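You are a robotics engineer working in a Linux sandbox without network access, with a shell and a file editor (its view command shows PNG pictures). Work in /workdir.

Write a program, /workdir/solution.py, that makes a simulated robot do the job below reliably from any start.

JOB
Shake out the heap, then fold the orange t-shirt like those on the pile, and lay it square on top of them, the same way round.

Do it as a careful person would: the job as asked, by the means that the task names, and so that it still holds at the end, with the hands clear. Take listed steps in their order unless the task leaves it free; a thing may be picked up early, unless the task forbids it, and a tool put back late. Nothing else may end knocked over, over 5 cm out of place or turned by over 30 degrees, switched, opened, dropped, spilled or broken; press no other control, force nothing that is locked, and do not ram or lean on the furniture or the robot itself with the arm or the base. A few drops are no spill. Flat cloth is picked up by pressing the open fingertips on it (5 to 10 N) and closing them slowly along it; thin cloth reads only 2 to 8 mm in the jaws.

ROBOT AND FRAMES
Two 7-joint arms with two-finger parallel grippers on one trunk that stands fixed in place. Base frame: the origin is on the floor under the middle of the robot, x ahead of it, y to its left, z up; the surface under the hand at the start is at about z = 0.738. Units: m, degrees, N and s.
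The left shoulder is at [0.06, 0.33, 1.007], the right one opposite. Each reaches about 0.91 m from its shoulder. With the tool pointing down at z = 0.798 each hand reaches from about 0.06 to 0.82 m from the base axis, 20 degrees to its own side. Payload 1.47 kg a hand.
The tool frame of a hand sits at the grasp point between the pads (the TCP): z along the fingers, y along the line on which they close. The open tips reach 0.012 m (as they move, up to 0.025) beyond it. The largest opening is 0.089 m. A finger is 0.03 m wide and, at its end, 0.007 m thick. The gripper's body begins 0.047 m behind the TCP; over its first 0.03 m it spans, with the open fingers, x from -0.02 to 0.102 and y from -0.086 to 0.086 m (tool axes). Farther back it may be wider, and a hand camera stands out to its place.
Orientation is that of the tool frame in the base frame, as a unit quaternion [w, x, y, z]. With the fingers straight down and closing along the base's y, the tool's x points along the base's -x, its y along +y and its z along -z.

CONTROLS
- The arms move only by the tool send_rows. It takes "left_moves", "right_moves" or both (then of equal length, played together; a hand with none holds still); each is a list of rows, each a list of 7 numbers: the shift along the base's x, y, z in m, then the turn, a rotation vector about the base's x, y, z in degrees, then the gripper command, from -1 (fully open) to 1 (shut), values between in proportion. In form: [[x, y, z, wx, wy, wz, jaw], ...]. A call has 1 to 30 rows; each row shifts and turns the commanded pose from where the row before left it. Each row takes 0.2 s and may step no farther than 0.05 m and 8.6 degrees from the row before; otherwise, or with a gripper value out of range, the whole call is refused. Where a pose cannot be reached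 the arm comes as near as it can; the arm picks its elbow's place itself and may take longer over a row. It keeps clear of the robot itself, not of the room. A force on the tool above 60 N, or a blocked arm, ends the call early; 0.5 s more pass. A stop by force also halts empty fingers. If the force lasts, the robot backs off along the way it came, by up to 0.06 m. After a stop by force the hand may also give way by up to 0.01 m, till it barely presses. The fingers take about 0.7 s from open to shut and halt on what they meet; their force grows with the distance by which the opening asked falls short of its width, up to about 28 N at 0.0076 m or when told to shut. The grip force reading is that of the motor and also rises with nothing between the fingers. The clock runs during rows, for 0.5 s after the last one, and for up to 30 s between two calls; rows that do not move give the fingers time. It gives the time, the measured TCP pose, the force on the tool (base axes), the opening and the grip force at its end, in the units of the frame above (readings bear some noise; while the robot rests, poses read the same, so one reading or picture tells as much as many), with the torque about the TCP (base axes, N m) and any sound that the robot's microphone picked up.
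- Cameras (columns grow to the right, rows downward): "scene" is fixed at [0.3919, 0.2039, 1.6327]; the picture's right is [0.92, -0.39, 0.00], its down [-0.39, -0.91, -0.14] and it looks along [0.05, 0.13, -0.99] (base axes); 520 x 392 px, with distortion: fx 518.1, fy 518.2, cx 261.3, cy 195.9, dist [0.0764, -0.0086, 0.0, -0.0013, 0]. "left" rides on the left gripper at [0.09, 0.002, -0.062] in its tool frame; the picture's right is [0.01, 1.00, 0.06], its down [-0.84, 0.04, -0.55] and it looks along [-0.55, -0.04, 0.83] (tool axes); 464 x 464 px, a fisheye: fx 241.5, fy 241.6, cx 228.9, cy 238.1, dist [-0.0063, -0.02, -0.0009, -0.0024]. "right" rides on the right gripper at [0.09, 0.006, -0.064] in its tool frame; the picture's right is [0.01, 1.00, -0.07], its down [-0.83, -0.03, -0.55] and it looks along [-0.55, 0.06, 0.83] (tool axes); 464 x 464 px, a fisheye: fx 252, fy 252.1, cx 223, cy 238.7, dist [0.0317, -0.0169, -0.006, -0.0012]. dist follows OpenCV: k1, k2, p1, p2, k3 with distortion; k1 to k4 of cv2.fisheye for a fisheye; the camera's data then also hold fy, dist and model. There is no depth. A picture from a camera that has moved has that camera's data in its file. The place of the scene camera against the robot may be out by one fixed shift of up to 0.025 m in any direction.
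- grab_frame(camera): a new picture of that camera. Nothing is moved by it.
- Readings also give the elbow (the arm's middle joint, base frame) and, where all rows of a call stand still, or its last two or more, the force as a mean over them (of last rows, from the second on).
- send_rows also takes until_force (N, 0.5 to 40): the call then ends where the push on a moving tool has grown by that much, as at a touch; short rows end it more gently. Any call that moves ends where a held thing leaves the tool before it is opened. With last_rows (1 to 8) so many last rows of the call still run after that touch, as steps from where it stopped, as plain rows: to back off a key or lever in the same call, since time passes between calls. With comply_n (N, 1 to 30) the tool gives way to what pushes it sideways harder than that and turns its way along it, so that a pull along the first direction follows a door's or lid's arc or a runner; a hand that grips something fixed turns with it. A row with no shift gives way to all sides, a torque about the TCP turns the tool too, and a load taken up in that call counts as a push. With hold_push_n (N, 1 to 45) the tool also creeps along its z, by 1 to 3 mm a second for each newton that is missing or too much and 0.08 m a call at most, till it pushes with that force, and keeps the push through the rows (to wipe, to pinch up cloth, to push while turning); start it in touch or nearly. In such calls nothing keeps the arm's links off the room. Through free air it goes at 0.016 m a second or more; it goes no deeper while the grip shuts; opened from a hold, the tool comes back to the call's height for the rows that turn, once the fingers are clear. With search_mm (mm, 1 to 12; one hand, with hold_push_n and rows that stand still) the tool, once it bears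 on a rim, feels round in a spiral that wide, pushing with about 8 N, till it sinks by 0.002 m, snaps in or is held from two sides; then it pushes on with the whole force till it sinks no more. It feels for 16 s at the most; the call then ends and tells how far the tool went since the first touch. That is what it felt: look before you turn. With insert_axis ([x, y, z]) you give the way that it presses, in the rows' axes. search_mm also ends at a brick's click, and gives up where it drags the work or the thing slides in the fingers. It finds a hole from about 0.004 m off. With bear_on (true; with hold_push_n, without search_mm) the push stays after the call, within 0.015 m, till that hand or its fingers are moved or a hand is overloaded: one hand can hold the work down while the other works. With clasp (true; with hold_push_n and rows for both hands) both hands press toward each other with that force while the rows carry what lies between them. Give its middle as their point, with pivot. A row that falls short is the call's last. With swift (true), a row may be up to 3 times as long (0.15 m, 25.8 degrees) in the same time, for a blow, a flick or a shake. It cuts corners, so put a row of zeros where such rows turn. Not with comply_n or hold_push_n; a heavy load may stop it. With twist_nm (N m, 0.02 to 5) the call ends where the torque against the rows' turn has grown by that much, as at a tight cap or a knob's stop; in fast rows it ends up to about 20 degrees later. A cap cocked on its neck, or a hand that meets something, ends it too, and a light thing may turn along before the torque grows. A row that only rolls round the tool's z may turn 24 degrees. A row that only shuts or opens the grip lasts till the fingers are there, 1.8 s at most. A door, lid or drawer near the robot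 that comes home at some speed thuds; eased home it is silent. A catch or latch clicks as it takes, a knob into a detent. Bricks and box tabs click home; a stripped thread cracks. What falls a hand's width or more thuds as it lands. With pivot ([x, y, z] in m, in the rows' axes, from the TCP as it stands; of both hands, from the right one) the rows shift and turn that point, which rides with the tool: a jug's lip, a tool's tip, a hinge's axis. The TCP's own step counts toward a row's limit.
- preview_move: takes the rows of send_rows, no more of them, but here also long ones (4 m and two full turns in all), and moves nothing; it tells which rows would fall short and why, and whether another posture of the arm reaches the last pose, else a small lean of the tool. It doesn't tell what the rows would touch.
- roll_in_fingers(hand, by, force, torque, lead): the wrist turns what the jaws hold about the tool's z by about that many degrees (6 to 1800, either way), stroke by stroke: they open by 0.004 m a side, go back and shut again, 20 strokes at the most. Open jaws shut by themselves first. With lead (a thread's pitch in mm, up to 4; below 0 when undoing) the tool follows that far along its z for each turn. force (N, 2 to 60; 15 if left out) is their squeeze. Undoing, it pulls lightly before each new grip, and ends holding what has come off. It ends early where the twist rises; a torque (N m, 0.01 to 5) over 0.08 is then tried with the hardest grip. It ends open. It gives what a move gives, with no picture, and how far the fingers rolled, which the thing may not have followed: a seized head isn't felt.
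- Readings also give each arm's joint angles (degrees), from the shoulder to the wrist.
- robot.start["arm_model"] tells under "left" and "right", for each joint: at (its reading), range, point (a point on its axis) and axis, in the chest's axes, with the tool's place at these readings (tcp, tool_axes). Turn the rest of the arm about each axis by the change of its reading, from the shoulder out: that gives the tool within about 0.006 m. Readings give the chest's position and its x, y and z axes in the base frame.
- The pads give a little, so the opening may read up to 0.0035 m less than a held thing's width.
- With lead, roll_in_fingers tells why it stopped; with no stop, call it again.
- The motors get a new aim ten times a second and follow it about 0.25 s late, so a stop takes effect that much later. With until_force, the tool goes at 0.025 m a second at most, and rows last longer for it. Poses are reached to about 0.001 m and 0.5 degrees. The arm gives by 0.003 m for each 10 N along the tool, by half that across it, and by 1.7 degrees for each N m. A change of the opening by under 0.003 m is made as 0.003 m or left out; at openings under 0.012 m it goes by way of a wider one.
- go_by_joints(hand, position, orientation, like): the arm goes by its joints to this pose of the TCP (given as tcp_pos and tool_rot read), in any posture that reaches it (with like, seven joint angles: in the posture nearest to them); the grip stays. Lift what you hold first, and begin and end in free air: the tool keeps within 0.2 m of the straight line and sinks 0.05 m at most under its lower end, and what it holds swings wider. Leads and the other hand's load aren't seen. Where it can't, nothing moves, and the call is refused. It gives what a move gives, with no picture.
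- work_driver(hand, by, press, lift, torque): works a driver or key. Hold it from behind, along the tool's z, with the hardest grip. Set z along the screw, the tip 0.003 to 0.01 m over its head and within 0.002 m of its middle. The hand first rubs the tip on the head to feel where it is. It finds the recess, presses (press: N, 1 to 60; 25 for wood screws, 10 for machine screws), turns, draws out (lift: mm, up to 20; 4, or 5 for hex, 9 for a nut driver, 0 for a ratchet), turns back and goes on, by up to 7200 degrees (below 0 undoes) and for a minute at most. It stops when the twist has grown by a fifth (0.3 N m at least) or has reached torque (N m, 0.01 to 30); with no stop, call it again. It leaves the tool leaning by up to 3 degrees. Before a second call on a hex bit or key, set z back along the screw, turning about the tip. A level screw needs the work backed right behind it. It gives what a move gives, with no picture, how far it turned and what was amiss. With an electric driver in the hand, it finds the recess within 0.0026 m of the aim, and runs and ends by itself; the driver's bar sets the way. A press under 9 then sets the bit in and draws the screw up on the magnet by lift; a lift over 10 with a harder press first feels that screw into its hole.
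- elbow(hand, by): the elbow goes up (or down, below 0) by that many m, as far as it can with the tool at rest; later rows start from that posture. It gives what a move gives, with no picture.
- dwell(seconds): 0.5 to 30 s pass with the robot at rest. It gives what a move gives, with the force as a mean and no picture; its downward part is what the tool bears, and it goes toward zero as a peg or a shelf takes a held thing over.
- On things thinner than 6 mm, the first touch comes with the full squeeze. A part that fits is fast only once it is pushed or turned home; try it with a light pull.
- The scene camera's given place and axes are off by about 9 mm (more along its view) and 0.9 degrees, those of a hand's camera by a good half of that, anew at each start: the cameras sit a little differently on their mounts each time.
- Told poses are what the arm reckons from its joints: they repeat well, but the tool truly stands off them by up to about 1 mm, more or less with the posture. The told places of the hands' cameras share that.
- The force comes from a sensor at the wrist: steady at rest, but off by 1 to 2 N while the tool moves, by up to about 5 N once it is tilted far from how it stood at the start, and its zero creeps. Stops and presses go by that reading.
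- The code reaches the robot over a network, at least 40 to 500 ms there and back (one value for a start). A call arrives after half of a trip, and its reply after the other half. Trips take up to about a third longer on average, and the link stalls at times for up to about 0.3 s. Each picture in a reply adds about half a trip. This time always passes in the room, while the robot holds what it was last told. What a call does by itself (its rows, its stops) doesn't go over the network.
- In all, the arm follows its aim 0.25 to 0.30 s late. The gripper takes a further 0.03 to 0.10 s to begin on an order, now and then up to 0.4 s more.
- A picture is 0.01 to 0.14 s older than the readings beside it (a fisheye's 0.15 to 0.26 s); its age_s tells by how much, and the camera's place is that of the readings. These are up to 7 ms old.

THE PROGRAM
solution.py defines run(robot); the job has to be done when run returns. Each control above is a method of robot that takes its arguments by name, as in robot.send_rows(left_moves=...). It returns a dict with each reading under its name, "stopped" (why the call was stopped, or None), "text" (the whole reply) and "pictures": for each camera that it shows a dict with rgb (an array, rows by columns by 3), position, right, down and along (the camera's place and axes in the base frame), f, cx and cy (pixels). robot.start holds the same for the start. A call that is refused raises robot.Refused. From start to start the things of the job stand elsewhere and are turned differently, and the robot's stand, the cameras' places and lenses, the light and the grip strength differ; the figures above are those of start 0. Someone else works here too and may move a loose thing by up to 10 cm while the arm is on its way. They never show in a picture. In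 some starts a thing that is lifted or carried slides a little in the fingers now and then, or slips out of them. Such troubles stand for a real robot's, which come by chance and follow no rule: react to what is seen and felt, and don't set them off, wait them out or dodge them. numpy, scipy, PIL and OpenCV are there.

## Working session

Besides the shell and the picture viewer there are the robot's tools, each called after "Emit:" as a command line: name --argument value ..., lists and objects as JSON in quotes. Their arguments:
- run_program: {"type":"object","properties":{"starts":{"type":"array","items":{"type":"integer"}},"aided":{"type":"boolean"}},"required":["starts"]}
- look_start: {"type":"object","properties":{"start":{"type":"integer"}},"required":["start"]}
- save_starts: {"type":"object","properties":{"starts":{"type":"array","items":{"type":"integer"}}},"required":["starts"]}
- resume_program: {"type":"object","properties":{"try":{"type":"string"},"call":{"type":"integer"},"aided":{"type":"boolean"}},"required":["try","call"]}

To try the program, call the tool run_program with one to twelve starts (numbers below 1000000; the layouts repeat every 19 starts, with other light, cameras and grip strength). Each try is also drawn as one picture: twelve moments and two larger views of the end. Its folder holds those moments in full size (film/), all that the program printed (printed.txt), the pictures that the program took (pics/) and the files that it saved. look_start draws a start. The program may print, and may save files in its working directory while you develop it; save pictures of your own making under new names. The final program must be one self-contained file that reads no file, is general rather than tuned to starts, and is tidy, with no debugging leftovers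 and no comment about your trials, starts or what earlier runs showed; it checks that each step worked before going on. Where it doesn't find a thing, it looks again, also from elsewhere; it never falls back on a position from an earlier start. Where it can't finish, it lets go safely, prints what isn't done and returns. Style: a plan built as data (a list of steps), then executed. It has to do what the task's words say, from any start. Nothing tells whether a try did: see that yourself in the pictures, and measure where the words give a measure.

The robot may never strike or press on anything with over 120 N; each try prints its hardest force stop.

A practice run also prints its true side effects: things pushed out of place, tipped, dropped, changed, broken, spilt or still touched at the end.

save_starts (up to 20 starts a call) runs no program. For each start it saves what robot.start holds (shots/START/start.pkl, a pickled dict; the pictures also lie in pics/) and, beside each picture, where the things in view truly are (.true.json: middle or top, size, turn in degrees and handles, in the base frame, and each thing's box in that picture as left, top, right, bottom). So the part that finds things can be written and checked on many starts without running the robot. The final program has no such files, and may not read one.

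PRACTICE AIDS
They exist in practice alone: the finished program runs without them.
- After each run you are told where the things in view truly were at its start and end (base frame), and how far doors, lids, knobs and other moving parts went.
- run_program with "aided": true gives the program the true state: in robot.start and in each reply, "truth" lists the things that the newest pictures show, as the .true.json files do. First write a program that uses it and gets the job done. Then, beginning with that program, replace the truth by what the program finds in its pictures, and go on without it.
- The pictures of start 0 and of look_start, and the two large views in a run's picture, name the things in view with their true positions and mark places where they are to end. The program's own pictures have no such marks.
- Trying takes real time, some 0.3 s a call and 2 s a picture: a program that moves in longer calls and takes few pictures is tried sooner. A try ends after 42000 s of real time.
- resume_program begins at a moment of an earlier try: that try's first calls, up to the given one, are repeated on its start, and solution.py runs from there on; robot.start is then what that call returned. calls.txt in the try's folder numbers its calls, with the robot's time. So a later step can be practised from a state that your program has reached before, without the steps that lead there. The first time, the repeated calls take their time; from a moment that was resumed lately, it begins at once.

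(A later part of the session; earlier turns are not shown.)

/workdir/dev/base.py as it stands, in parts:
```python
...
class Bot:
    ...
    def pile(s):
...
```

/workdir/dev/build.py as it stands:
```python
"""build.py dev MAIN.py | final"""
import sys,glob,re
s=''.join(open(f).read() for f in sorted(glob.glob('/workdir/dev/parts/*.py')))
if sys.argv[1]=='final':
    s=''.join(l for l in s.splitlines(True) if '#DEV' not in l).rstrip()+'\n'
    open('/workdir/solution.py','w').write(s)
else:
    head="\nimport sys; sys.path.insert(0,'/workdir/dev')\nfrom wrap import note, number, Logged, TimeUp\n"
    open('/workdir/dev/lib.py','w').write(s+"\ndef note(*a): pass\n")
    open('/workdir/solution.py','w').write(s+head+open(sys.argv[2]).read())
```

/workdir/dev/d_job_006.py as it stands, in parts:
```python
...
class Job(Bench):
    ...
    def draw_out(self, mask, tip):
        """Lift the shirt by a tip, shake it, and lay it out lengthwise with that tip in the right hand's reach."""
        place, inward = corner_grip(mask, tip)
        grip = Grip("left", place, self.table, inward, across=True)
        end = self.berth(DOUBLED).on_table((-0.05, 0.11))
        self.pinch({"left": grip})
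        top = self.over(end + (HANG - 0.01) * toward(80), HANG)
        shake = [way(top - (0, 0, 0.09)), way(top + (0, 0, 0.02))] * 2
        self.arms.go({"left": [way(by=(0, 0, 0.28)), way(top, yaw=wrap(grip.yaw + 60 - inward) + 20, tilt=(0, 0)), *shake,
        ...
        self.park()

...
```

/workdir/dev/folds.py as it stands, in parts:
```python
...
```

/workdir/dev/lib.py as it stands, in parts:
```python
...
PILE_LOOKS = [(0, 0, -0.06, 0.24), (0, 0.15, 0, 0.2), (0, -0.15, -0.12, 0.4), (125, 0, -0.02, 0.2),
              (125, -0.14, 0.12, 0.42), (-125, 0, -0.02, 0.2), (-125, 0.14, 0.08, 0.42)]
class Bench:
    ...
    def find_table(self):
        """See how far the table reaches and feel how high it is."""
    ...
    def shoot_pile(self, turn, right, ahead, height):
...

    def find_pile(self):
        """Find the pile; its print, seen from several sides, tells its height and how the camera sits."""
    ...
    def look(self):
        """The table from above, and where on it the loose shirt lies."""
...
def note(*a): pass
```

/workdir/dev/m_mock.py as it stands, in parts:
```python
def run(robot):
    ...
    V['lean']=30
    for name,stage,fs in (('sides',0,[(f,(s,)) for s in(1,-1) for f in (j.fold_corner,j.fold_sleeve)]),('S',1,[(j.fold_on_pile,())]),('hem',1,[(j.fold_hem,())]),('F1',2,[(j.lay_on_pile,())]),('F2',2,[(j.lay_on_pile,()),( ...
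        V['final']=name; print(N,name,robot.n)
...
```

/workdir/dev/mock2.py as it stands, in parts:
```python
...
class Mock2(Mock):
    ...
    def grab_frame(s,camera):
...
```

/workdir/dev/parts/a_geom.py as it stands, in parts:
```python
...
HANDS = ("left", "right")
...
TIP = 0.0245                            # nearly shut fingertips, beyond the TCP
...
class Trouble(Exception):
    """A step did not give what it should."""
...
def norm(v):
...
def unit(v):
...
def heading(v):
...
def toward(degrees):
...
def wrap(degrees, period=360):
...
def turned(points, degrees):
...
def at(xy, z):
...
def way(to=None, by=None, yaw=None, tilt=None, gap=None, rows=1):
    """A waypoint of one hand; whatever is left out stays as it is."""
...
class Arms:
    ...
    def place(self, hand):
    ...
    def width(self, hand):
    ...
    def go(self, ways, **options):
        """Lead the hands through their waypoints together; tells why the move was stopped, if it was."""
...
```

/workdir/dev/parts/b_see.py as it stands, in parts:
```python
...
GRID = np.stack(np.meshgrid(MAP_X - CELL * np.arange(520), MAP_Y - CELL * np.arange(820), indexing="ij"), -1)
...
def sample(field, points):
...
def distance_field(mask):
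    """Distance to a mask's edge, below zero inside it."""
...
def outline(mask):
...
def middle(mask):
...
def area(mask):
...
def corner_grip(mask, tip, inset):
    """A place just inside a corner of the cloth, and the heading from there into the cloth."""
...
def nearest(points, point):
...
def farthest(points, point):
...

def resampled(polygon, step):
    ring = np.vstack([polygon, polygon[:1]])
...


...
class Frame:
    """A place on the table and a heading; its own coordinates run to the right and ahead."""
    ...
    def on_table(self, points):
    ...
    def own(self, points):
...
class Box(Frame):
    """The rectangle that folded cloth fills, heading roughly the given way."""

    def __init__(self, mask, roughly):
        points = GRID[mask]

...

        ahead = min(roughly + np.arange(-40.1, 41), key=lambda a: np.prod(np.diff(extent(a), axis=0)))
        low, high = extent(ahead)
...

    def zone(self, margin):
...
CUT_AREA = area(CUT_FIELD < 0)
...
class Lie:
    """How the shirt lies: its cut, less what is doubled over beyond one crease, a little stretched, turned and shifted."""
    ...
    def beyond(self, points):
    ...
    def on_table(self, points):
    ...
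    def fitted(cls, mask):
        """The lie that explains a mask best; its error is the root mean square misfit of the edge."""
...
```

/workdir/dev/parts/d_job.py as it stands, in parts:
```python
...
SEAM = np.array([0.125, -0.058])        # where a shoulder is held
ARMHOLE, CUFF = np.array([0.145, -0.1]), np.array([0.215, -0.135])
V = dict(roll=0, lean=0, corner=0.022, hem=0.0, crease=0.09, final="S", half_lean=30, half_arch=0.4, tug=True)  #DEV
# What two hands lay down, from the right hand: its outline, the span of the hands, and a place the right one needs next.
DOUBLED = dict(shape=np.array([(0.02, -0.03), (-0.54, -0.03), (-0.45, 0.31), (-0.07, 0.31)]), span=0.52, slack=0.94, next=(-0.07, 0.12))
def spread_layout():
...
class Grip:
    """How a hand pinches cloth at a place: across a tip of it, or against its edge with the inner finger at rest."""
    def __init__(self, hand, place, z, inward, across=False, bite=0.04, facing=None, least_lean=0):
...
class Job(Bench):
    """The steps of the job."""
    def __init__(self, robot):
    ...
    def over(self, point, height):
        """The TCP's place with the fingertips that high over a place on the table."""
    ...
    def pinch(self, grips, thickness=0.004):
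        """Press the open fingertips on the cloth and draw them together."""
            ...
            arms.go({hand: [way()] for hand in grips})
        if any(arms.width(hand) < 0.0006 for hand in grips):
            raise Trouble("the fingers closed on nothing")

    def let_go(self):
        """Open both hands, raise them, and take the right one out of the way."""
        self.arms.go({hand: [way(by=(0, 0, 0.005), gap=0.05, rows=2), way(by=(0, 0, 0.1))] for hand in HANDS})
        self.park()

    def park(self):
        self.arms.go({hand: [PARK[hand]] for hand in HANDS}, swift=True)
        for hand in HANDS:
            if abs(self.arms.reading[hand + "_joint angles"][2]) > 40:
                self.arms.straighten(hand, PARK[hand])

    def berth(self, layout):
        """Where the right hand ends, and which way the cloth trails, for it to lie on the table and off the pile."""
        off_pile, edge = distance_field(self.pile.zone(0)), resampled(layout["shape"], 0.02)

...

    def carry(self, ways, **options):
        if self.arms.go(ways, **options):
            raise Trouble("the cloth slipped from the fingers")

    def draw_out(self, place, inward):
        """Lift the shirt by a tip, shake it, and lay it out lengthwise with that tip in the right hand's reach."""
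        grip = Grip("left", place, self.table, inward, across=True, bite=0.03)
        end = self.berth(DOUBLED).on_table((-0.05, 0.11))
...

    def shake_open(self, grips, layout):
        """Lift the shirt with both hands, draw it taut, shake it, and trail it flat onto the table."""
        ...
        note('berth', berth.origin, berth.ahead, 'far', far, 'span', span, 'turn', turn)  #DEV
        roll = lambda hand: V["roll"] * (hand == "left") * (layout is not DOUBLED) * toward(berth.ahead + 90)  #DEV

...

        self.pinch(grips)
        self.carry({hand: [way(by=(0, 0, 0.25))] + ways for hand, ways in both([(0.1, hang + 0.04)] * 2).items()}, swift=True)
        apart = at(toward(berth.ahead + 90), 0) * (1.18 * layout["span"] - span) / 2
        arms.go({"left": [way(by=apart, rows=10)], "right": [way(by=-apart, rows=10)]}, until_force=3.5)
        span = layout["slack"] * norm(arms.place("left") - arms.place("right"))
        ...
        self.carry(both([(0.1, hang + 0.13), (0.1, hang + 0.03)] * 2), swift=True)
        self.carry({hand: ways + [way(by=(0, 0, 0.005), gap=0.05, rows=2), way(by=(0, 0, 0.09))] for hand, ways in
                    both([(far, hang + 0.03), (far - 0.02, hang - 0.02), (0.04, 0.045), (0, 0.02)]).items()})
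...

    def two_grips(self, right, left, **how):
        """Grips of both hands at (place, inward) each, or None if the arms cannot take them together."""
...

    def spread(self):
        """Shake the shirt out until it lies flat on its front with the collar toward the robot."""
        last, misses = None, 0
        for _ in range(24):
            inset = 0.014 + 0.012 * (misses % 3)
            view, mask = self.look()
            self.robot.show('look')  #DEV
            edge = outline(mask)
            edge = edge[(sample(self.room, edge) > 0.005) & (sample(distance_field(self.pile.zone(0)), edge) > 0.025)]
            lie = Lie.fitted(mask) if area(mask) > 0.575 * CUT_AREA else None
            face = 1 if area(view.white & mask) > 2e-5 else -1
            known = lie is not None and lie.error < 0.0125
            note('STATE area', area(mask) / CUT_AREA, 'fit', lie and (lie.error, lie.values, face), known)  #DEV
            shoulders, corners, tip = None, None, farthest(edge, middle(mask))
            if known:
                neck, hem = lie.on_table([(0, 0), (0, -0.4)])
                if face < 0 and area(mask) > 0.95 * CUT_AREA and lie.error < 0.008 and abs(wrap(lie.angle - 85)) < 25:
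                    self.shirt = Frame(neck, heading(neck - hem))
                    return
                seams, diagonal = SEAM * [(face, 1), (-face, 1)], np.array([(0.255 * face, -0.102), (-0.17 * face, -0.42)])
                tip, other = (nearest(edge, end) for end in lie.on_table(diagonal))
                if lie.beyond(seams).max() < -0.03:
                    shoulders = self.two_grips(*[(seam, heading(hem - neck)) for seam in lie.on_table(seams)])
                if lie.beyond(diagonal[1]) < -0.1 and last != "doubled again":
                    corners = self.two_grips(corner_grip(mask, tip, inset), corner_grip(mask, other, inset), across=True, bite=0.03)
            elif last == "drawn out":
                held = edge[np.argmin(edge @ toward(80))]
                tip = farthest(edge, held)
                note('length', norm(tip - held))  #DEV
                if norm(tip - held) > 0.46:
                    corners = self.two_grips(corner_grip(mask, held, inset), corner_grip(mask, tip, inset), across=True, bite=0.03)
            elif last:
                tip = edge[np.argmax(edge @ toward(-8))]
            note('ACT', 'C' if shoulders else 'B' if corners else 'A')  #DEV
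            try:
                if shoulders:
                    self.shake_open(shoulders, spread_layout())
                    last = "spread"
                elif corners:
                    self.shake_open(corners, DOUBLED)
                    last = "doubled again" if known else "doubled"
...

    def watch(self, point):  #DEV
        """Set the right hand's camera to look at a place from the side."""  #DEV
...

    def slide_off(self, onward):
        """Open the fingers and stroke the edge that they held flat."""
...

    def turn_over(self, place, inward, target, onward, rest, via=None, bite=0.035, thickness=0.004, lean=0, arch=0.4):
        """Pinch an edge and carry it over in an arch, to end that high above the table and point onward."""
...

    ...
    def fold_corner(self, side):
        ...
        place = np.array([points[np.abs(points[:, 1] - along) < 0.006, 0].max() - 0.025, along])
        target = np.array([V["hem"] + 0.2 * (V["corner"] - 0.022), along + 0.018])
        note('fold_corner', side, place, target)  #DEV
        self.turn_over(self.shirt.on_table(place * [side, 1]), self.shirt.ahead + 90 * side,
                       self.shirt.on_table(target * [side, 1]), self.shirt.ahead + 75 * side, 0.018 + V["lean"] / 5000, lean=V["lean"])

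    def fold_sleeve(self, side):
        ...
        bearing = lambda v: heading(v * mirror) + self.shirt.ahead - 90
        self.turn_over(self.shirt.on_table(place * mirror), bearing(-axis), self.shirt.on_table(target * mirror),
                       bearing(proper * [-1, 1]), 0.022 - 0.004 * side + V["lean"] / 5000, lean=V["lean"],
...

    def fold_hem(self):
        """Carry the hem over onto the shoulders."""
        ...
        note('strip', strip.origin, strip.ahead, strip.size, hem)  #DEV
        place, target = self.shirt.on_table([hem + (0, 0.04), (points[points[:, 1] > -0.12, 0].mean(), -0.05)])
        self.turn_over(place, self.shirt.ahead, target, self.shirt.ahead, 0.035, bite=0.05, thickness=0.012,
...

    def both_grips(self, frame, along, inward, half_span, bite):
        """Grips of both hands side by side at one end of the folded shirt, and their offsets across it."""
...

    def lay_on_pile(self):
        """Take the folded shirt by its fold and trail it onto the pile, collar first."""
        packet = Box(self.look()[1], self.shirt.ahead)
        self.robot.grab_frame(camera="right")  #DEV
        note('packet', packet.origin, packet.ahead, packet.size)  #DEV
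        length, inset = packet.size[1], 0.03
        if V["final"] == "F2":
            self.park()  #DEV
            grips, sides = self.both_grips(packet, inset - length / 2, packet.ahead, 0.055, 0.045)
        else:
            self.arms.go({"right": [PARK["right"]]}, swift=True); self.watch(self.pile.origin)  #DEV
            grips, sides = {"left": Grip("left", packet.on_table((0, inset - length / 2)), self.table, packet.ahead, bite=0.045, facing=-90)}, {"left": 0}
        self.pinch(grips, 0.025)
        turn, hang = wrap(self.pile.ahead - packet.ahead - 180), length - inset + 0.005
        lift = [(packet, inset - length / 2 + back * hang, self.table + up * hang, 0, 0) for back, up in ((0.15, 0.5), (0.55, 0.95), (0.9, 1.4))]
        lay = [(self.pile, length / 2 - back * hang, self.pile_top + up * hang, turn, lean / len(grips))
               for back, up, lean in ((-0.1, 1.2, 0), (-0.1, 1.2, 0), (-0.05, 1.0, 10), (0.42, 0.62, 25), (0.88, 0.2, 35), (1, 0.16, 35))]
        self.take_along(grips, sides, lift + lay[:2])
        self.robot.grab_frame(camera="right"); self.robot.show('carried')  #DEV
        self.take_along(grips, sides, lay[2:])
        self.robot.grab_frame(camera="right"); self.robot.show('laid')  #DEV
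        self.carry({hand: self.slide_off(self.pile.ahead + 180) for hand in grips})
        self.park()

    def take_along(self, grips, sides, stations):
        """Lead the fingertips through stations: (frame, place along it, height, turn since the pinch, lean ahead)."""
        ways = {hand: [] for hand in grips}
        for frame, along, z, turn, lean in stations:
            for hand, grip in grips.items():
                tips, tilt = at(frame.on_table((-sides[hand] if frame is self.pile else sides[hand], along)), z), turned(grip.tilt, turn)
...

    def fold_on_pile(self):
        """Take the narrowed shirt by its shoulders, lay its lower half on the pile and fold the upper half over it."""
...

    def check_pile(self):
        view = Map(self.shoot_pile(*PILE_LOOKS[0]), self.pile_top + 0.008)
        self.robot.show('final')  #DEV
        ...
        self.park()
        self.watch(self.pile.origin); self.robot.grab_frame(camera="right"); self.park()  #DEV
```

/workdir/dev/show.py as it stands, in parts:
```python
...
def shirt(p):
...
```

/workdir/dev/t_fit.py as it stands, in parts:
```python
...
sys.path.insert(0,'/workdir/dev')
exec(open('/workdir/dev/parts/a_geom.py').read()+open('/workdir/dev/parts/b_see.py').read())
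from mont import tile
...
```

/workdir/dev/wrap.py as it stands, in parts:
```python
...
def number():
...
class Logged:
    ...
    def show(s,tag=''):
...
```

View /tmp/m.png

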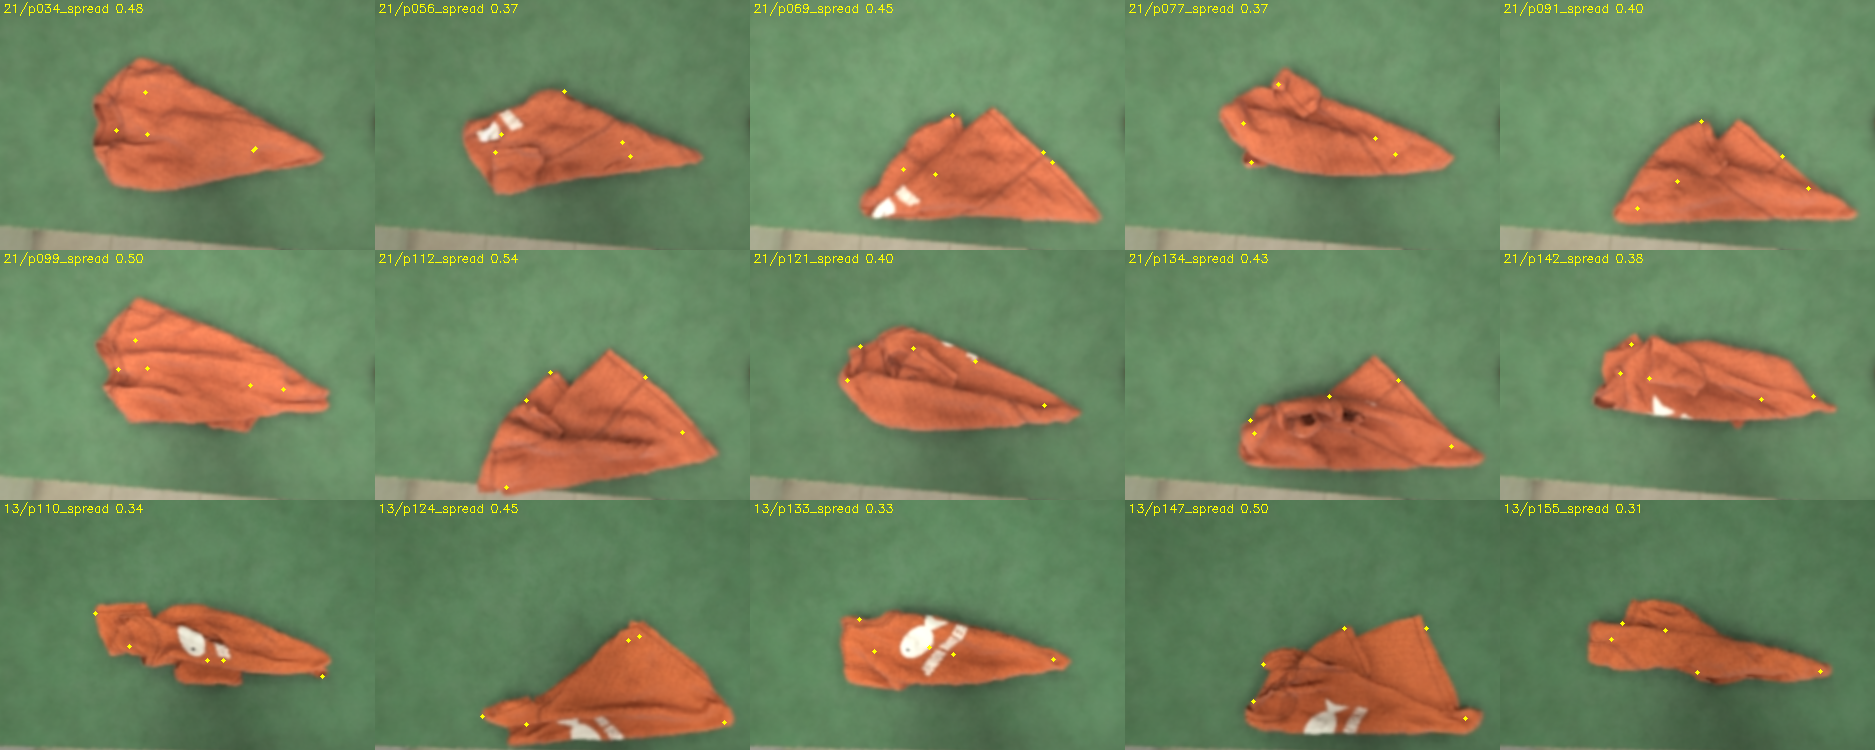

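```bash
cd /workdir/dev && cp parts/d_job.py d_job_009.py && python3 - <<'E'
s=open('parts/b_see.py').read()
s=s.replace('''def resampled(polygon''','''def tips(edge, centre):
    """The points of an edge that stand out from the centre farther than their neighbours do, the farthest first."""
    reach = norm(edge - centre)
    highest = reach >= np.where(norm(edge[:, None] - edge) < 0.04, reach, 0).max(1)
    return edge[highest][np.argsort(-reach[highest])]


def resampled(polygon''')
open('parts/b_see.py','w').write(s)
s=open('parts/d_job.py').read()
def between(a,b,new):
    global s
    i=s.index(a); j=s.index(b,i); s=s[:i]+new+s[j:]
between('V = dict(','# What two','V = dict(pitch=0, lean=0, twist=1, corner=0.065, hem=0.025, crease=0.09, half_lean=30, half_arch=0.4, inset=0.03, span=0.055, end_lean=30)  #DEV\n')
between('    def let_go(','    def park(','''    def let_go(self):
        """Lay down whatever the hands still hold, open them and raise them."""
        holding = [hand for hand in HANDS if self.holds(hand) and self.arms.place(hand)[2] > self.table + 0.15]
        if holding:
            berth = self.berth(DOUBLED)
            spots = {hand: berth.on_table((-0.3 if hand == "left" else -0.08, 0.08)) for hand in holding}
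            self.arms.go({hand: [way(self.over(spot + (0.05, 0), 0.4)), way(self.over(spot, 0.05), tilt=(0, 0))] for hand, spot in spots.items()})
        self.arms.go({hand: [way(by=(0, 0, 0.005), gap=0.05, rows=2), way(by=(0, 0, 0.1))] for hand in HANDS})
        self.park()

    def holds(self, hand):
        return self.arms.gap[hand] == 0 and self.arms.width(hand) > 0.0006

''')
s=s.replace("if any(arms.width(hand) < 0.0006 for hand in grips):","if not all(map(self.holds, grips)):")
between('    def carry(','    def draw_out(','''    def carry(self, ways, **options):
        stopped = self.arms.go(ways, **options) and "until_force" not in options
        if stopped or any(self.arms.gap[hand] == 0 and not self.holds(hand) for hand in ways):
            raise Trouble("the cloth slipped from the fingers")

''')
s=s.replace(", across=True, bite=0.03)",", across=True)")
between('        roll = lambda','        self.pinch(grips)','''
        def both(stations, lean=0):
            return {hand: [way(self.over(berth.on_table((-span * (hand == "left"), ahead)), height), yaw=grip.yaw + turn,
                               tilt=turned(grip.tilt, turn) + lean * (height < 0.1) * toward(berth.ahead))
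                           for ahead, height in stations] for hand, grip in grips.items()}

''')
s=s.replace('arms.go({"left": [way(by=apart','self.carry({"left": [way(by=apart')
between('        self.carry({hand: ways + [way(by=(0, 0, 0.005), gap=0.05','        self.park()','''        if layout is DOUBLED:
            release, lean, low = [way(by=(0, 0, 0.005), gap=0.05, rows=2), way(by=(0, 0, 0.09))], 0, 0.02
        else:
            release, lean, low = self.slide_off(berth.ahead + 180), V["pitch"], 0.013 + V["pitch"] / 8000
        self.carry({hand: ways + release for hand, ways in
                    both([(far, hang + 0.03), (far - 0.02, hang - 0.02), (0.04, 0.045), (0, low)], lean).items()})
''')
between('    def spread(','    def watch(','''    def spread(self):
        """Shake the shirt out until it lies flat on its front with the collar toward the robot."""
        done, misses, puzzles, sure = [], 0, 0, False
        for _ in range(24):
            inset = 0.018 + 0.01 * (misses % 3)
            view, mask = self.look()
            self.robot.show('look')  #DEV
            edge = outline(mask)
            edge = edge[(sample(self.room, edge) > 0.005) & (sample(distance_field(self.pile.zone(0)), edge) > 0.025)]
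            lie = Lie.fitted(mask) if area(mask) > 0.575 * CUT_AREA else None
            face = 1 if area(view.white & mask) > 2e-5 else -1
            known = lie is not None and lie.error < 0.0135
            note('STATE area', area(mask) / CUT_AREA, 'fit', lie and (lie.error, lie.values, face), known)  #DEV
            shoulders, corners, tip = None, None, farthest(edge, middle(mask))
            if known:
                neck, hem = lie.on_table([(0, 0), (0, -0.4)])
                if face < 0 and area(mask) > 0.945 * CUT_AREA and lie.error < 0.008 and abs(wrap(lie.angle - 85)) < 25:
                    self.shirt = Frame(neck, heading(neck - hem))
                    return
                if "spread" in done: SEAM[:] = 0.125, -0.058  #DEV
                hidden = face < 0 and lie.beyond(np.array([(0.15, -0.4), (-0.15, -0.4)])).max() > 0.1
                if hidden and sure:
                    face = 1 if lie.matrix[0, 1] < 0 else -1
                sure = sure or not hidden
                seams, diagonal = SEAM * [(face, 1), (-face, 1)], np.array([(0.255 * face, -0.102), (-0.17 * face, -0.42)])
                tip, other = (nearest(edge, end) for end in lie.on_table(diagonal))
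                if lie.beyond(seams).max() < -0.03 and done[-1:] != ["spread"]:
                    shoulders = self.two_grips(*[(seam, heading(hem - neck)) for seam in lie.on_table(seams)])
                if lie.beyond(diagonal[1]) < -0.1 and done[-2:] != ["doubled"] * 2:
                    corners = self.two_grips(corner_grip(mask, tip, inset), corner_grip(mask, other, inset), across=True)
            elif done[-1:] == ["drawn out"]:
                held = edge[np.argmin(edge @ toward(80))]
                tip = farthest(edge, held)
                note('length', norm(tip - held))  #DEV
                if norm(tip - held) > 0.46:
                    corners = self.two_grips(corner_grip(mask, held, inset), corner_grip(mask, tip, inset), across=True)
                elif done[-3:] == ["drawn out"] * 3 and len(done) % 2:
                    tip = edge[np.argmax(np.abs((edge - middle(mask)) @ turned(tip - held, 90)))]
                sure = sure and bool(corners)
            elif done:
                free = tips(edge, middle(mask) - (0.1, 0))
                free = free[np.argsort(-free[:, 0])]
                tip, puzzles, sure = free[puzzles % len(free)], puzzles + 1, False
            note('ACT', ('C' if shoulders else 'B' if corners else 'A') + 's' * sure)  #DEV
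            try:
                if shoulders:
                    self.shake_open(shoulders, spread_layout())
                    done.append("spread")
                elif corners:
                    self.shake_open(corners, DOUBLED)
                    done.append("doubled")
                else:
                    self.draw_out(*corner_grip(mask, tip, inset))
                    done.append("drawn out")
            except Trouble as trouble:
                note('TROUBLE', trouble)  #DEV
                self.let_go()
                done, misses, sure = [], misses + 1, False
        raise Trouble("the shirt would not lie flat")

    def stroke(self, start, end, z):
        """Press the fingertips lightly on the cloth and draw it along."""
        grip = Grip("left", start, z, heading(end - start))
        self.arms.go({"left": [way(at(start, z + 0.15), yaw=grip.yaw, tilt=grip.tilt, gap=0.014)]}, swift=True)
        self.arms.go({"left": [way(at(start, z + TIP + 0.014))]})
        self.arms.go({"left": [way(by=(0, 0, -0.035), rows=7)]}, until_force=2)
        self.arms.go({"left": [way(by=at(end - start, 0), rows=4)]}, hold_push_n=2)
        self.arms.go({"left": [way(by=(0, 0, 0.09))]})

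    def smooth_sleeve(self, side):
        """Stroke a sleeve outward if it lies drooping."""
        points = self.shirt.own(GRID[self.look()[1]]) * [side, 1]
        corner = np.array([0.24, -0.09])
        rim = nearest(points, corner)
        note('smooth_sleeve', side, rim)  #DEV
        if norm(rim - corner) > 0.022:
            start = rim + 0.016 * unit(rim - corner) - (0, 0.008)
            self.stroke(*self.shirt.on_table(np.array([start, corner - (0.008, 0.004)]) * [side, 1]), self.table)

''')
s=s.replace("lean=0, arch=0.4):","lean=0, arch=0.35):").replace('''self.shirt.ahead + 75 * side, 0.018 + V["lean"] / 5000, lean=V["lean"])''','''self.shirt.ahead + 75 * side, 0.024, lean=30)''').replace('''V["hem"] + 0.2 * (V["corner"] - 0.022), along + 0.018''','''V["hem"], along + 0.012''')
between('        self.turn_over(self.shirt.on_table(place * mirror)','    def fold_hem(','''        if V["twist"]:
            inward, onward = bearing(-axis), bearing(proper * [-1, 1])
        else:
            inward, onward = bearing(-axis), bearing(np.array([-1, 0]))
        self.turn_over(self.shirt.on_table(place * mirror), inward, self.shirt.on_table(target * mirror),
                       onward, 0.022 - 0.004 * side + V["lean"] / 5000, lean=V["lean"], bite=0.04)

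''')
s=s.replace(".mean(), -0.05)])",".mean(), -0.04)])")
between('    def lay_on_pile(','    def take_along(','''    def lay_on_pile(self):
        """Take the folded shirt by its collar end with both hands and turn it over onto the pile."""
        mask = self.look()[1]
        packet = Box(mask, self.shirt.ahead, 3)
        self.robot.grab_frame(camera="right"); self.robot.show('packet'); self.park()  #DEV
        note('packet', packet.origin, packet.ahead, packet.size)  #DEV
        length, inset = packet.size[1], V["inset"]
        held, hang = length / 2 - inset, length - inset
        grips, sides = self.both_grips(packet, held, packet.ahead + 180, V["span"], inset + 0.018)
        self.pinch(grips, 0.02)
        self.robot.grab_frame(camera="left")  #DEV
        turn = wrap(self.pile.ahead - packet.ahead - 180)
        lift = [(packet, held - back * hang, self.table + up * hang, 0, 0) for back, up in ((0.15, 0.5), (0.55, 0.95), (0.9, 1.4))]
        lay = [(self.pile, held - back * hang, self.pile_top + up * hang, turn, -lean * V["end_lean"])
               for back, up, lean in ((1.05, 1.2, 0), (1.05, 1.2, 0), (1.0, 1.0, 0.2), (0.6, 0.8, 0.6), (0.2, 0.35, 1), (-0.03, 0.11, 1))]
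        sides = {hand: side * 1.08 for hand, side in sides.items()}
        self.take_along(grips, sides, lift + lay[:2])
        self.robot.grab_frame(camera="right"); self.robot.show('carried')  #DEV
        self.take_along(grips, sides, lay[2:])
        self.robot.grab_frame(camera="right"); self.robot.show('laid')  #DEV
        self.carry({hand: self.slide_off(self.pile.ahead) for hand in grips})
        self.park()

    def smooth_shoulders(self):
        half = self.pile.size[1] / 2
        for side in (1, -1):
            self.stroke(*self.pile.on_table([(0.055 * side, half - 0.035), (0.065 * side, half - 0.012)]), self.pile_top + 0.012)

''')
between('    def fold_on_pile(','    def check_pile(','')
s=s.replace('''        self.watch(self.pile.origin); self.robot.grab_frame(camera="right"); self.park()  #DEV\n''','').replace("self.shoot_pile(*PILE_LOOKS[0]), self.pile_top + 0.008","self.shoot_pile(0, 0, -0.03, 0.28), self.pile_top + 0.008")
open('parts/d_job.py','w').write(s)
s=open('parts/b_see.py').read()
s=s.replace("def __init__(self, mask, roughly):","def __init__(self, mask, roughly, within=40):").replace("np.arange(-40.1, 41)","np.arange(-within - 0.1, within + 1)")
open('parts/b_see.py','w').write(s)
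E
cat > m_full.py <<'E'
import traceback
def run(robot):
    robot=Logged(robot,limit=3000); j=robot.job=Job(robot); N=number()%12
    SEAM[:]=[(0.125,-0.058),(0.14,-0.062)][N//2%2]
    V.update(pitch=(0,25)[N%2],twist=N//4%2,lean=(0,30)[N//4%2],corner=(0.06,0.085)[N//3%2],hem=(0.03,0.04)[N//3%2],inset=(0.025,0.035)[N//6],span=(0.05,0.06)[N//3%2],end_lean=(30,30,0)[N%3])
    note('VARIANT',SEAM,V)
    try:
        j.find_table(); j.find_pile(); j.spread(); robot.limit=5400
        for f,a in [(j.smooth_sleeve,(1,)),(j.smooth_sleeve,(-1,))]+[(f,(s,)) for s in(1,-1) for f in (j.fold_corner,j.fold_sleeve)]+[(f,()) for f in (j.fold_hem,j.lay_on_pile,j.check_pile,j.smooth_shoulders,j.check_pile)]:
            for _ in range(2):
                try: f(*a); break
                except Trouble as e: note('TROUBLE',e); j.let_go()
    except (Exception,TimeUp) as e:
        note(traceback.format_exc()); print('EXC',repr(e)[:100])
E
python3 - <<'E'
s=open('m_mock.py').read()
s=s.replace("('S',1,[(j.fold_on_pile,())]),","").replace("('F1',2,[(j.lay_on_pile,())]),","").replace("(j.check_pile,())]","(j.check_pile,()),(j.smooth_shoulders,())]").replace("(j.fold_corner,j.fold_sleeve)","(j.smooth_sleeve,j.fold_corner,j.fold_sleeve)")
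open('m_mock.py','w').write(s)
E
cd .. && python3 dev/build.py dev dev/m_mock.py && (timeout 280 python3 dev/mock2.py 3 8 1 >/tmp/o1 2>&1 & timeout 280 python3 dev/mock2.py 6 10 0 > /tmp/o2 2>&1; wait); cat /tmp/o1 /tmp/o2 | grep -E 'MOCK|ok|TROUB|rror' | cut -c1-170;  python3 dev/build.py dev dev/m_full.py && (timeout 250 python3 dev/mock2.py 12 & timeout 250 python3 dev/mock2.py 13; wait) | cut -c1-150;  for n in 12 13; do grep -E '^(ACT|TROUBLE|[A-Za-z]*Error)' /tmp/runs/x_start$n/log.txt | tr '\n' ';'; done
```

```text
3 ok 150 mount [ 0.0029  0.0024  0.0035  0.0027  0.0039 -0.0039] pile [0.409 0.03 ] 0.6 0.733
8 ok 153 mount [-0.0009  0.0067  0.0024  0.0031 -0.0121 -0.0095] pile [0.492 0.043] -14.1 0.743
1 ok 150 mount [ 0.0023 -0.0036 -0.001  -0.0059  0.0053  0.0043] pile [0.44  0.143] 2.1 0.749
6 ok 148 mount [-0.0026  0.0046  0.0039  0.0032 -0.0029 -0.0057] pile [0.588 0.031] 39.6 0.742
10 ok 150 mount [ 0.0014 -0.0029  0.0021 -0.0026  0.0015  0.009 ] pile [0.398 0.067] 21.4 0.741
0 ok 154 mount [ 0.0005  0.0002  0.0033 -0.0016 -0.0148 -0.0038] pile [0.486 0.068] 16.8 0.738
12 ok 346 mount [-0.0012 -0.0021 -0.001  -0.0066  0.0061 -0.0053] pile [0.549 0.015] 13.0 0.732
13 ok 377 mount [-0.0014  0.0021  0.0018  0.0055  0.0032 -0.0011] pile [ 0.434 -0.008] -7.5 0.734
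ACT A;ACT A;ACT B;ACT Cs;ACT As;ACT Cs;ACT Bs;ACT Cs;ACT A;ACT A;ACT A;ACT B;ACT A;ACT A;ACT A;ACT B;ACT A;ACT B;ACT Cs;
```

Emit:
run_program --starts '[24,25,26,27,28,29,30,31,32,33,34,35]' --aided true

```text
start 24: the program ran to its end; ended at 351 s after 151 calls; force stops 0; side effects: none; picture: runs/010_start24/film.png
truly, at the start (base frame, m): orange t-shirt middle [0.474, 0.322, 0.775], its own corners (two of the hem, then the upper outer ends) [[0.482, 0.288, 0.741], [0.505, 0.311, 0.741], [0.534, 0.381, 0.74], [0.551, 0.248, 0.744]], the middle of its top edge [0.456, 0.385, 0.745], 17% lying open; folded orange t-shirt middle [0.401, -0.004, 0.769]; folded orange t-shirt middle [0.406, 0.003, 0.749]
truly, at the end (base frame, m): orange t-shirt middle [0.45, 0.402, 0.745], its own corners (two of the hem, then the upper outer ends) [[0.635, 0.544, 0.741], [0.664, 0.239, 0.746], [0.333, 0.225, 0.744], [0.371, 0.597, 0.74]], the middle of its top edge [0.255, 0.412, 0.741], 90% lying open; folded orange t-shirt middle [0.406, 0.003, 0.749]; folded orange t-shirt middle [0.401, -0.004, 0.769]
EXC TimeUp()

start 25: the program ran to its end; ended at 335 s after 173 calls; force stops 0; side effects: shop tee is still touched; picture: runs/010_start25/film.png
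truly, at the start (base frame, m): orange t-shirt middle [0.537, 0.315, 0.775], its own corners (two of the hem, then the upper outer ends) [[0.586, 0.234, 0.744], [0.558, 0.271, 0.744], [0.558, 0.392, 0.743], [0.588, 0.269, 0.773]], the middle of its top edge [0.53, 0.364, 0.759], 17% lying open; folded orange t-shirt middle [0.588, 0.031, 0.772]; folded orange t-shirt middle [0.588, 0.039, 0.752]
truly, at the end (base frame, m): orange t-shirt middle [0.44, 0.42, 0.767], its own corners (two of the hem, then the upper outer ends) [[0.427, 0.369, 0.744], [0.421, 0.282, 0.761], [0.433, 0.287, 0.772], [0.495, 0.62, 0.743]], the middle of its top edge [0.529, 0.435, 0.745], 29% lying open
EXC TimeUp()

start 26: the program ran to its end; ended at 331 s after 162 calls; force stops 0; side effects: none; picture: runs/010_start26/film.png
truly, at the start (base frame, m): orange t-shirt middle [0.449, 0.378, 0.774], its own corners (two of the hem, then the upper outer ends) [[0.528, 0.385, 0.743], [0.456, 0.374, 0.743], [0.397, 0.475, 0.743], [0.505, 0.303, 0.743]], the middle of its top edge [0.365, 0.398, 0.747], 20% lying open; folded orange t-shirt middle [0.47, -0.006, 0.772]; folded orange t-shirt middle [0.476, 0.0, 0.752]
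truly, at the end (base frame, m): orange t-shirt middle [0.4, 0.473, 0.762], its own corners (two of the hem, then the upper outer ends) [[0.468, 0.597, 0.746], [0.443, 0.595, 0.784], [0.45, 0.453, 0.749], [0.303, 0.616, 0.751]], the middle of its top edge [0.447, 0.453, 0.772], 30% lying open; folded orange t-shirt middle [0.47, -0.006, 0.772]; folded orange t-shirt middle [0.476, 0.0, 0.752]
EXC TimeUp()

start 27: the program ran to its end; ended at 382 s after 204 calls; force stops 0; side effects: none; picture: runs/010_start27/film.png
truly, at the start (base frame, m): orange t-shirt middle [0.486, 0.363, 0.772], its own corners (two of the hem, then the upper outer ends) [[0.56, 0.378, 0.745], [0.492, 0.387, 0.745], [0.406, 0.407, 0.789], [0.538, 0.294, 0.744]], the middle of its top edge [0.397, 0.407, 0.749], 19% lying open; folded orange t-shirt middle [0.492, 0.043, 0.773]; folded orange t-shirt middle [0.499, 0.047, 0.753]
truly, at the end (base frame, m): orange t-shirt middle [0.464, 0.113, 0.781], its own corners (two of the hem, then the upper outer ends) [[0.453, 0.306, 0.767], [0.426, 0.182, 0.745], [0.429, -0.08, 0.744], [0.465, 0.141, 0.801]], the middle of its top edge [0.612, 0.053, 0.783], 44% lying open

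start 28: the program ran to its end; ended at 311 s after 162 calls; force stops 0; side effects: none; picture: runs/010_start28/film.png
truly, at the start (base frame, m): orange t-shirt middle [0.486, 0.336, 0.774], its own corners (two of the hem, then the upper outer ends) [[0.565, 0.334, 0.743], [0.493, 0.331, 0.743], [0.446, 0.439, 0.743], [0.534, 0.255, 0.743]], the middle of its top edge [0.405, 0.366, 0.747], 20% lying open; folded orange t-shirt middle [0.439, 0.03, 0.771]; folded orange t-shirt middle [0.446, 0.034, 0.752]
truly, at the end (base frame, m): orange t-shirt middle [0.415, 0.1, 0.781], its own corners (two of the hem, then the upper outer ends) [[0.447, 0.27, 0.747], [0.391, 0.172, 0.747], [0.393, -0.048, 0.786], [0.365, 0.183, 0.78]], the middle of its top edge [0.554, 0.047, 0.778], 38% lying open

start 29: the program ran to its end; ended at 356 s after 204 calls; force stops 0; side effects: none; picture: runs/010_start29/film.png
truly, at the start (base frame, m): orange t-shirt middle [0.502, 0.371, 0.773], its own corners (two of the hem, then the upper outer ends) [[0.423, 0.371, 0.743], [0.495, 0.377, 0.743], [0.545, 0.27, 0.742], [0.452, 0.451, 0.742]], the middle of its top edge [0.584, 0.345, 0.746], 21% lying open; folded orange t-shirt middle [0.398, 0.067, 0.771]; folded orange t-shirt middle [0.401, 0.075, 0.751]
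truly, at the end (base frame, m): orange t-shirt middle [0.417, 0.361, 0.772], its own corners (two of the hem, then the upper outer ends) [[0.42, 0.321, 0.743], [0.492, 0.236, 0.743], [0.428, 0.398, 0.785], [0.354, 0.445, 0.742]], the middle of its top edge [0.352, 0.414, 0.803], 20% lying open

start 30: the program ran to its end; ended at 376 s after 217 calls; force stops 0; side effects: none; picture: runs/010_start30/film.png
truly, at the start (base frame, m): orange t-shirt middle [0.446, 0.392, 0.782], its own corners (two of the hem, then the upper outer ends) [[0.507, 0.387, 0.751], [0.458, 0.381, 0.751], [0.395, 0.421, 0.75], [0.504, 0.309, 0.75]], the middle of its top edge [0.397, 0.373, 0.751], 18% lying open; folded orange t-shirt middle [0.504, 0.153, 0.779]; folded orange t-shirt middle [0.509, 0.159, 0.759]
truly, at the end (base frame, m): orange t-shirt middle [0.471, 0.118, 0.798], its own corners (two of the hem, then the upper outer ends) [[0.527, 0.236, 0.809], [0.576, 0.093, 0.793], [0.466, 0.138, 0.813], [0.477, 0.08, 0.801]], the middle of its top edge [0.509, 0.041, 0.798], 30% lying open

start 31: the program ran to its end; ended at 337 s after 153 calls; force stops 0; side effects: none; picture: runs/010_start31/film.png
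truly, at the start (base frame, m): orange t-shirt middle [0.467, 0.289, 0.756], its own corners (two of the hem, then the upper outer ends) [[0.436, 0.22, 0.733], [0.388, 0.262, 0.733], [0.397, 0.366, 0.733], [0.503, 0.205, 0.733]], the middle of its top edge [0.482, 0.362, 0.742], 24% lying open; folded orange t-shirt middle [0.549, 0.015, 0.762]; folded orange t-shirt middle [0.553, 0.023, 0.742]
truly, at the end (base frame, m): orange t-shirt middle [0.419, 0.516, 0.739], its own corners (two of the hem, then the upper outer ends) [[0.359, 0.76, 0.738], [0.544, 0.516, 0.734], [0.295, 0.26, 0.741], [0.582, 0.65, 0.741]], the middle of its top edge [0.513, 0.399, 0.734], 57% lying open; folded orange t-shirt middle [0.549, 0.015, 0.762]; folded orange t-shirt middle [0.553, 0.023, 0.742]
EXC TimeUp()

start 32: the program ran to its end; ended at 356 s after 210 calls; force stops 0; side effects: none; picture: runs/010_start32/film.png
truly, at the start (base frame, m): orange t-shirt middle [0.466, 0.354, 0.769], its own corners (two of the hem, then the upper outer ends) [[0.457, 0.31, 0.736], [0.439, 0.361, 0.736], [0.458, 0.47, 0.735], [0.522, 0.313, 0.735]], the middle of its top edge [0.467, 0.384, 0.791], 19% lying open; folded orange t-shirt middle [0.434, -0.008, 0.764]; folded orange t-shirt middle [0.441, -0.002, 0.744]
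truly, at the end (base frame, m): orange t-shirt middle [0.415, -0.013, 0.788], its own corners (two of the hem, then the upper outer ends) [[0.46, 0.016, 0.776], [0.529, -0.042, 0.781], [0.397, 0.011, 0.785], [0.392, 0.057, 0.791]], the middle of its top edge [0.541, -0.021, 0.777], 28% lying open

start 33: the program ran to its end; ended at 347 s after 189 calls; force stops 0; side effects: none; picture: runs/010_start33/film.png
truly, at the start (base frame, m): orange t-shirt middle [0.469, 0.378, 0.769], its own corners (two of the hem, then the upper outer ends) [[0.471, 0.32, 0.742], [0.448, 0.371, 0.742], [0.454, 0.463, 0.742], [0.537, 0.335, 0.741]], the middle of its top edge [0.463, 0.446, 0.759], 20% lying open; folded orange t-shirt middle [0.428, 0.065, 0.77]; folded orange t-shirt middle [0.431, 0.073, 0.75]
truly, at the end (base frame, m): orange t-shirt middle [0.402, 0.112, 0.777], its own corners (two of the hem, then the upper outer ends) [[0.402, 0.258, 0.76], [0.393, 0.174, 0.742], [0.441, -0.07, 0.741], [0.306, 0.222, 0.742]], the middle of its top edge [0.524, 0.124, 0.779], 39% lying open

start 34: the program ran to its end; ended at 293 s after 157 calls; force stops 0; side effects: shop tee is still touched; picture: runs/010_start34/film.png
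truly, at the start (base frame, m): orange t-shirt middle [0.455, 0.41, 0.783], its own corners (two of the hem, then the upper outer ends) [[0.46, 0.34, 0.751], [0.467, 0.38, 0.751], [0.39, 0.461, 0.751], [0.563, 0.403, 0.751]], the middle of its top edge [0.421, 0.462, 0.766], 20% lying open; folded orange t-shirt middle [0.417, 0.167, 0.779]; folded orange t-shirt middle [0.424, 0.172, 0.76]
truly, at the end (base frame, m): orange t-shirt middle [0.419, 0.545, 1.026], its own corners (two of the hem, then the upper outer ends) [[0.441, 0.784, 1.102], [0.489, 0.539, 0.946], [0.37, 0.279, 1.076], [0.423, 0.6, 0.896]], the middle of its top edge [0.394, 0.441, 0.918], 19% lying open; folded orange t-shirt middle [0.417, 0.167, 0.779]; folded orange t-shirt middle [0.424, 0.172, 0.76]
EXC TimeUp()

start 35: the program ran to its end; ended at 416 s after 243 calls; force stops 0; side effects: none; picture: runs/010_start35/film.png
truly, at the start (base frame, m): orange t-shirt middle [0.525, 0.361, 0.773], its own corners (two of the hem, then the upper outer ends) [[0.616, 0.449, 0.751], [0.565, 0.444, 0.751], [0.468, 0.474, 0.75], [0.59, 0.294, 0.75]], the middle of its top edge [0.433, 0.371, 0.755], 24% lying open; folded orange t-shirt middle [0.522, 0.034, 0.779]; folded orange t-shirt middle [0.525, 0.042, 0.759]
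truly, at the end (base frame, m): orange t-shirt middle [0.513, 0.049, 0.804], its own corners (two of the hem, then the upper outer ends) [[0.624, 0.068, 0.791], [0.414, 0.126, 0.761], [0.526, 0.041, 0.79], [0.544, 0.005, 0.799]], the middle of its top edge [0.626, 0.081, 0.801], 27% lying open
```

```bash
cd /workdir; cat > dev/acts.sh <<'E'
for d in $(ls -d /workdir/runs/$1_start* | sort -V); do echo ${d##*start} $(grep -E '^(ACT|TROUBLE)' $d/log.txt | sed 's/ACT //; s/TROUBLE the fingers closed on nothing/miss/; s/TROUBLE the cloth slipped from the fingers/slip/' | tr '\n' ' '); done
E
bash dev/acts.sh 010
```

```text
24 A B Bs Cs As Bs As Bs As Bs Cs
25 A A B A B A B As Bs A B A B slip A
26 A A B A B A A B A B A B A A
27 A A B A B Bs Cs
28 A B Cs
29 A A B Bs Cs miss slip
30 A A B A B As Bs Cs slip
31 A A B slip A A B A B A B As Bs
32 A B A B As Bs Cs
33 A B As Bs Cs slip
34 A B Bs Cs slip As Bs Bs As Bs slip A A B
35 A B A B As Bs Bs As Bs Cs
```

```bash
cd /workdir; for n in 27 28 29 30 32 33 35; do grep -h VARIANT runs/010_start$n/log.txt | sed "s/VARIANT/$n/; s/'//g; s/crease.*half_arch: 0.4,//"; done; python3 dev/folds.py 010 0.65 27 28 29 30 32 33 35
```

```text
27 [ 0.14  -0.062] {pitch: 25, lean: 0, twist: 0, corner: 0.085, hem: 0.04,  inset: 0.025, span: 0.06, end_lean: 30}
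28 [ 0.125 -0.058] {pitch: 0, lean: 30, twist: 1, corner: 0.085, hem: 0.04,  inset: 0.025, span: 0.06, end_lean: 30}
29 [ 0.125 -0.058] {pitch: 25, lean: 30, twist: 1, corner: 0.085, hem: 0.04,  inset: 0.025, span: 0.06, end_lean: 0}
30 [ 0.14  -0.062] {pitch: 0, lean: 30, twist: 1, corner: 0.06, hem: 0.03,  inset: 0.035, span: 0.05, end_lean: 30}
32 [ 0.125 -0.058] {pitch: 0, lean: 0, twist: 0, corner: 0.06, hem: 0.03,  inset: 0.035, span: 0.05, end_lean: 0}
33 [ 0.125 -0.058] {pitch: 25, lean: 0, twist: 0, corner: 0.085, hem: 0.04,  inset: 0.035, span: 0.06, end_lean: 30}
35 [ 0.14  -0.062] {pitch: 25, lean: 0, twist: 0, corner: 0.085, hem: 0.04,  inset: 0.035, span: 0.06, end_lean: 0}
```

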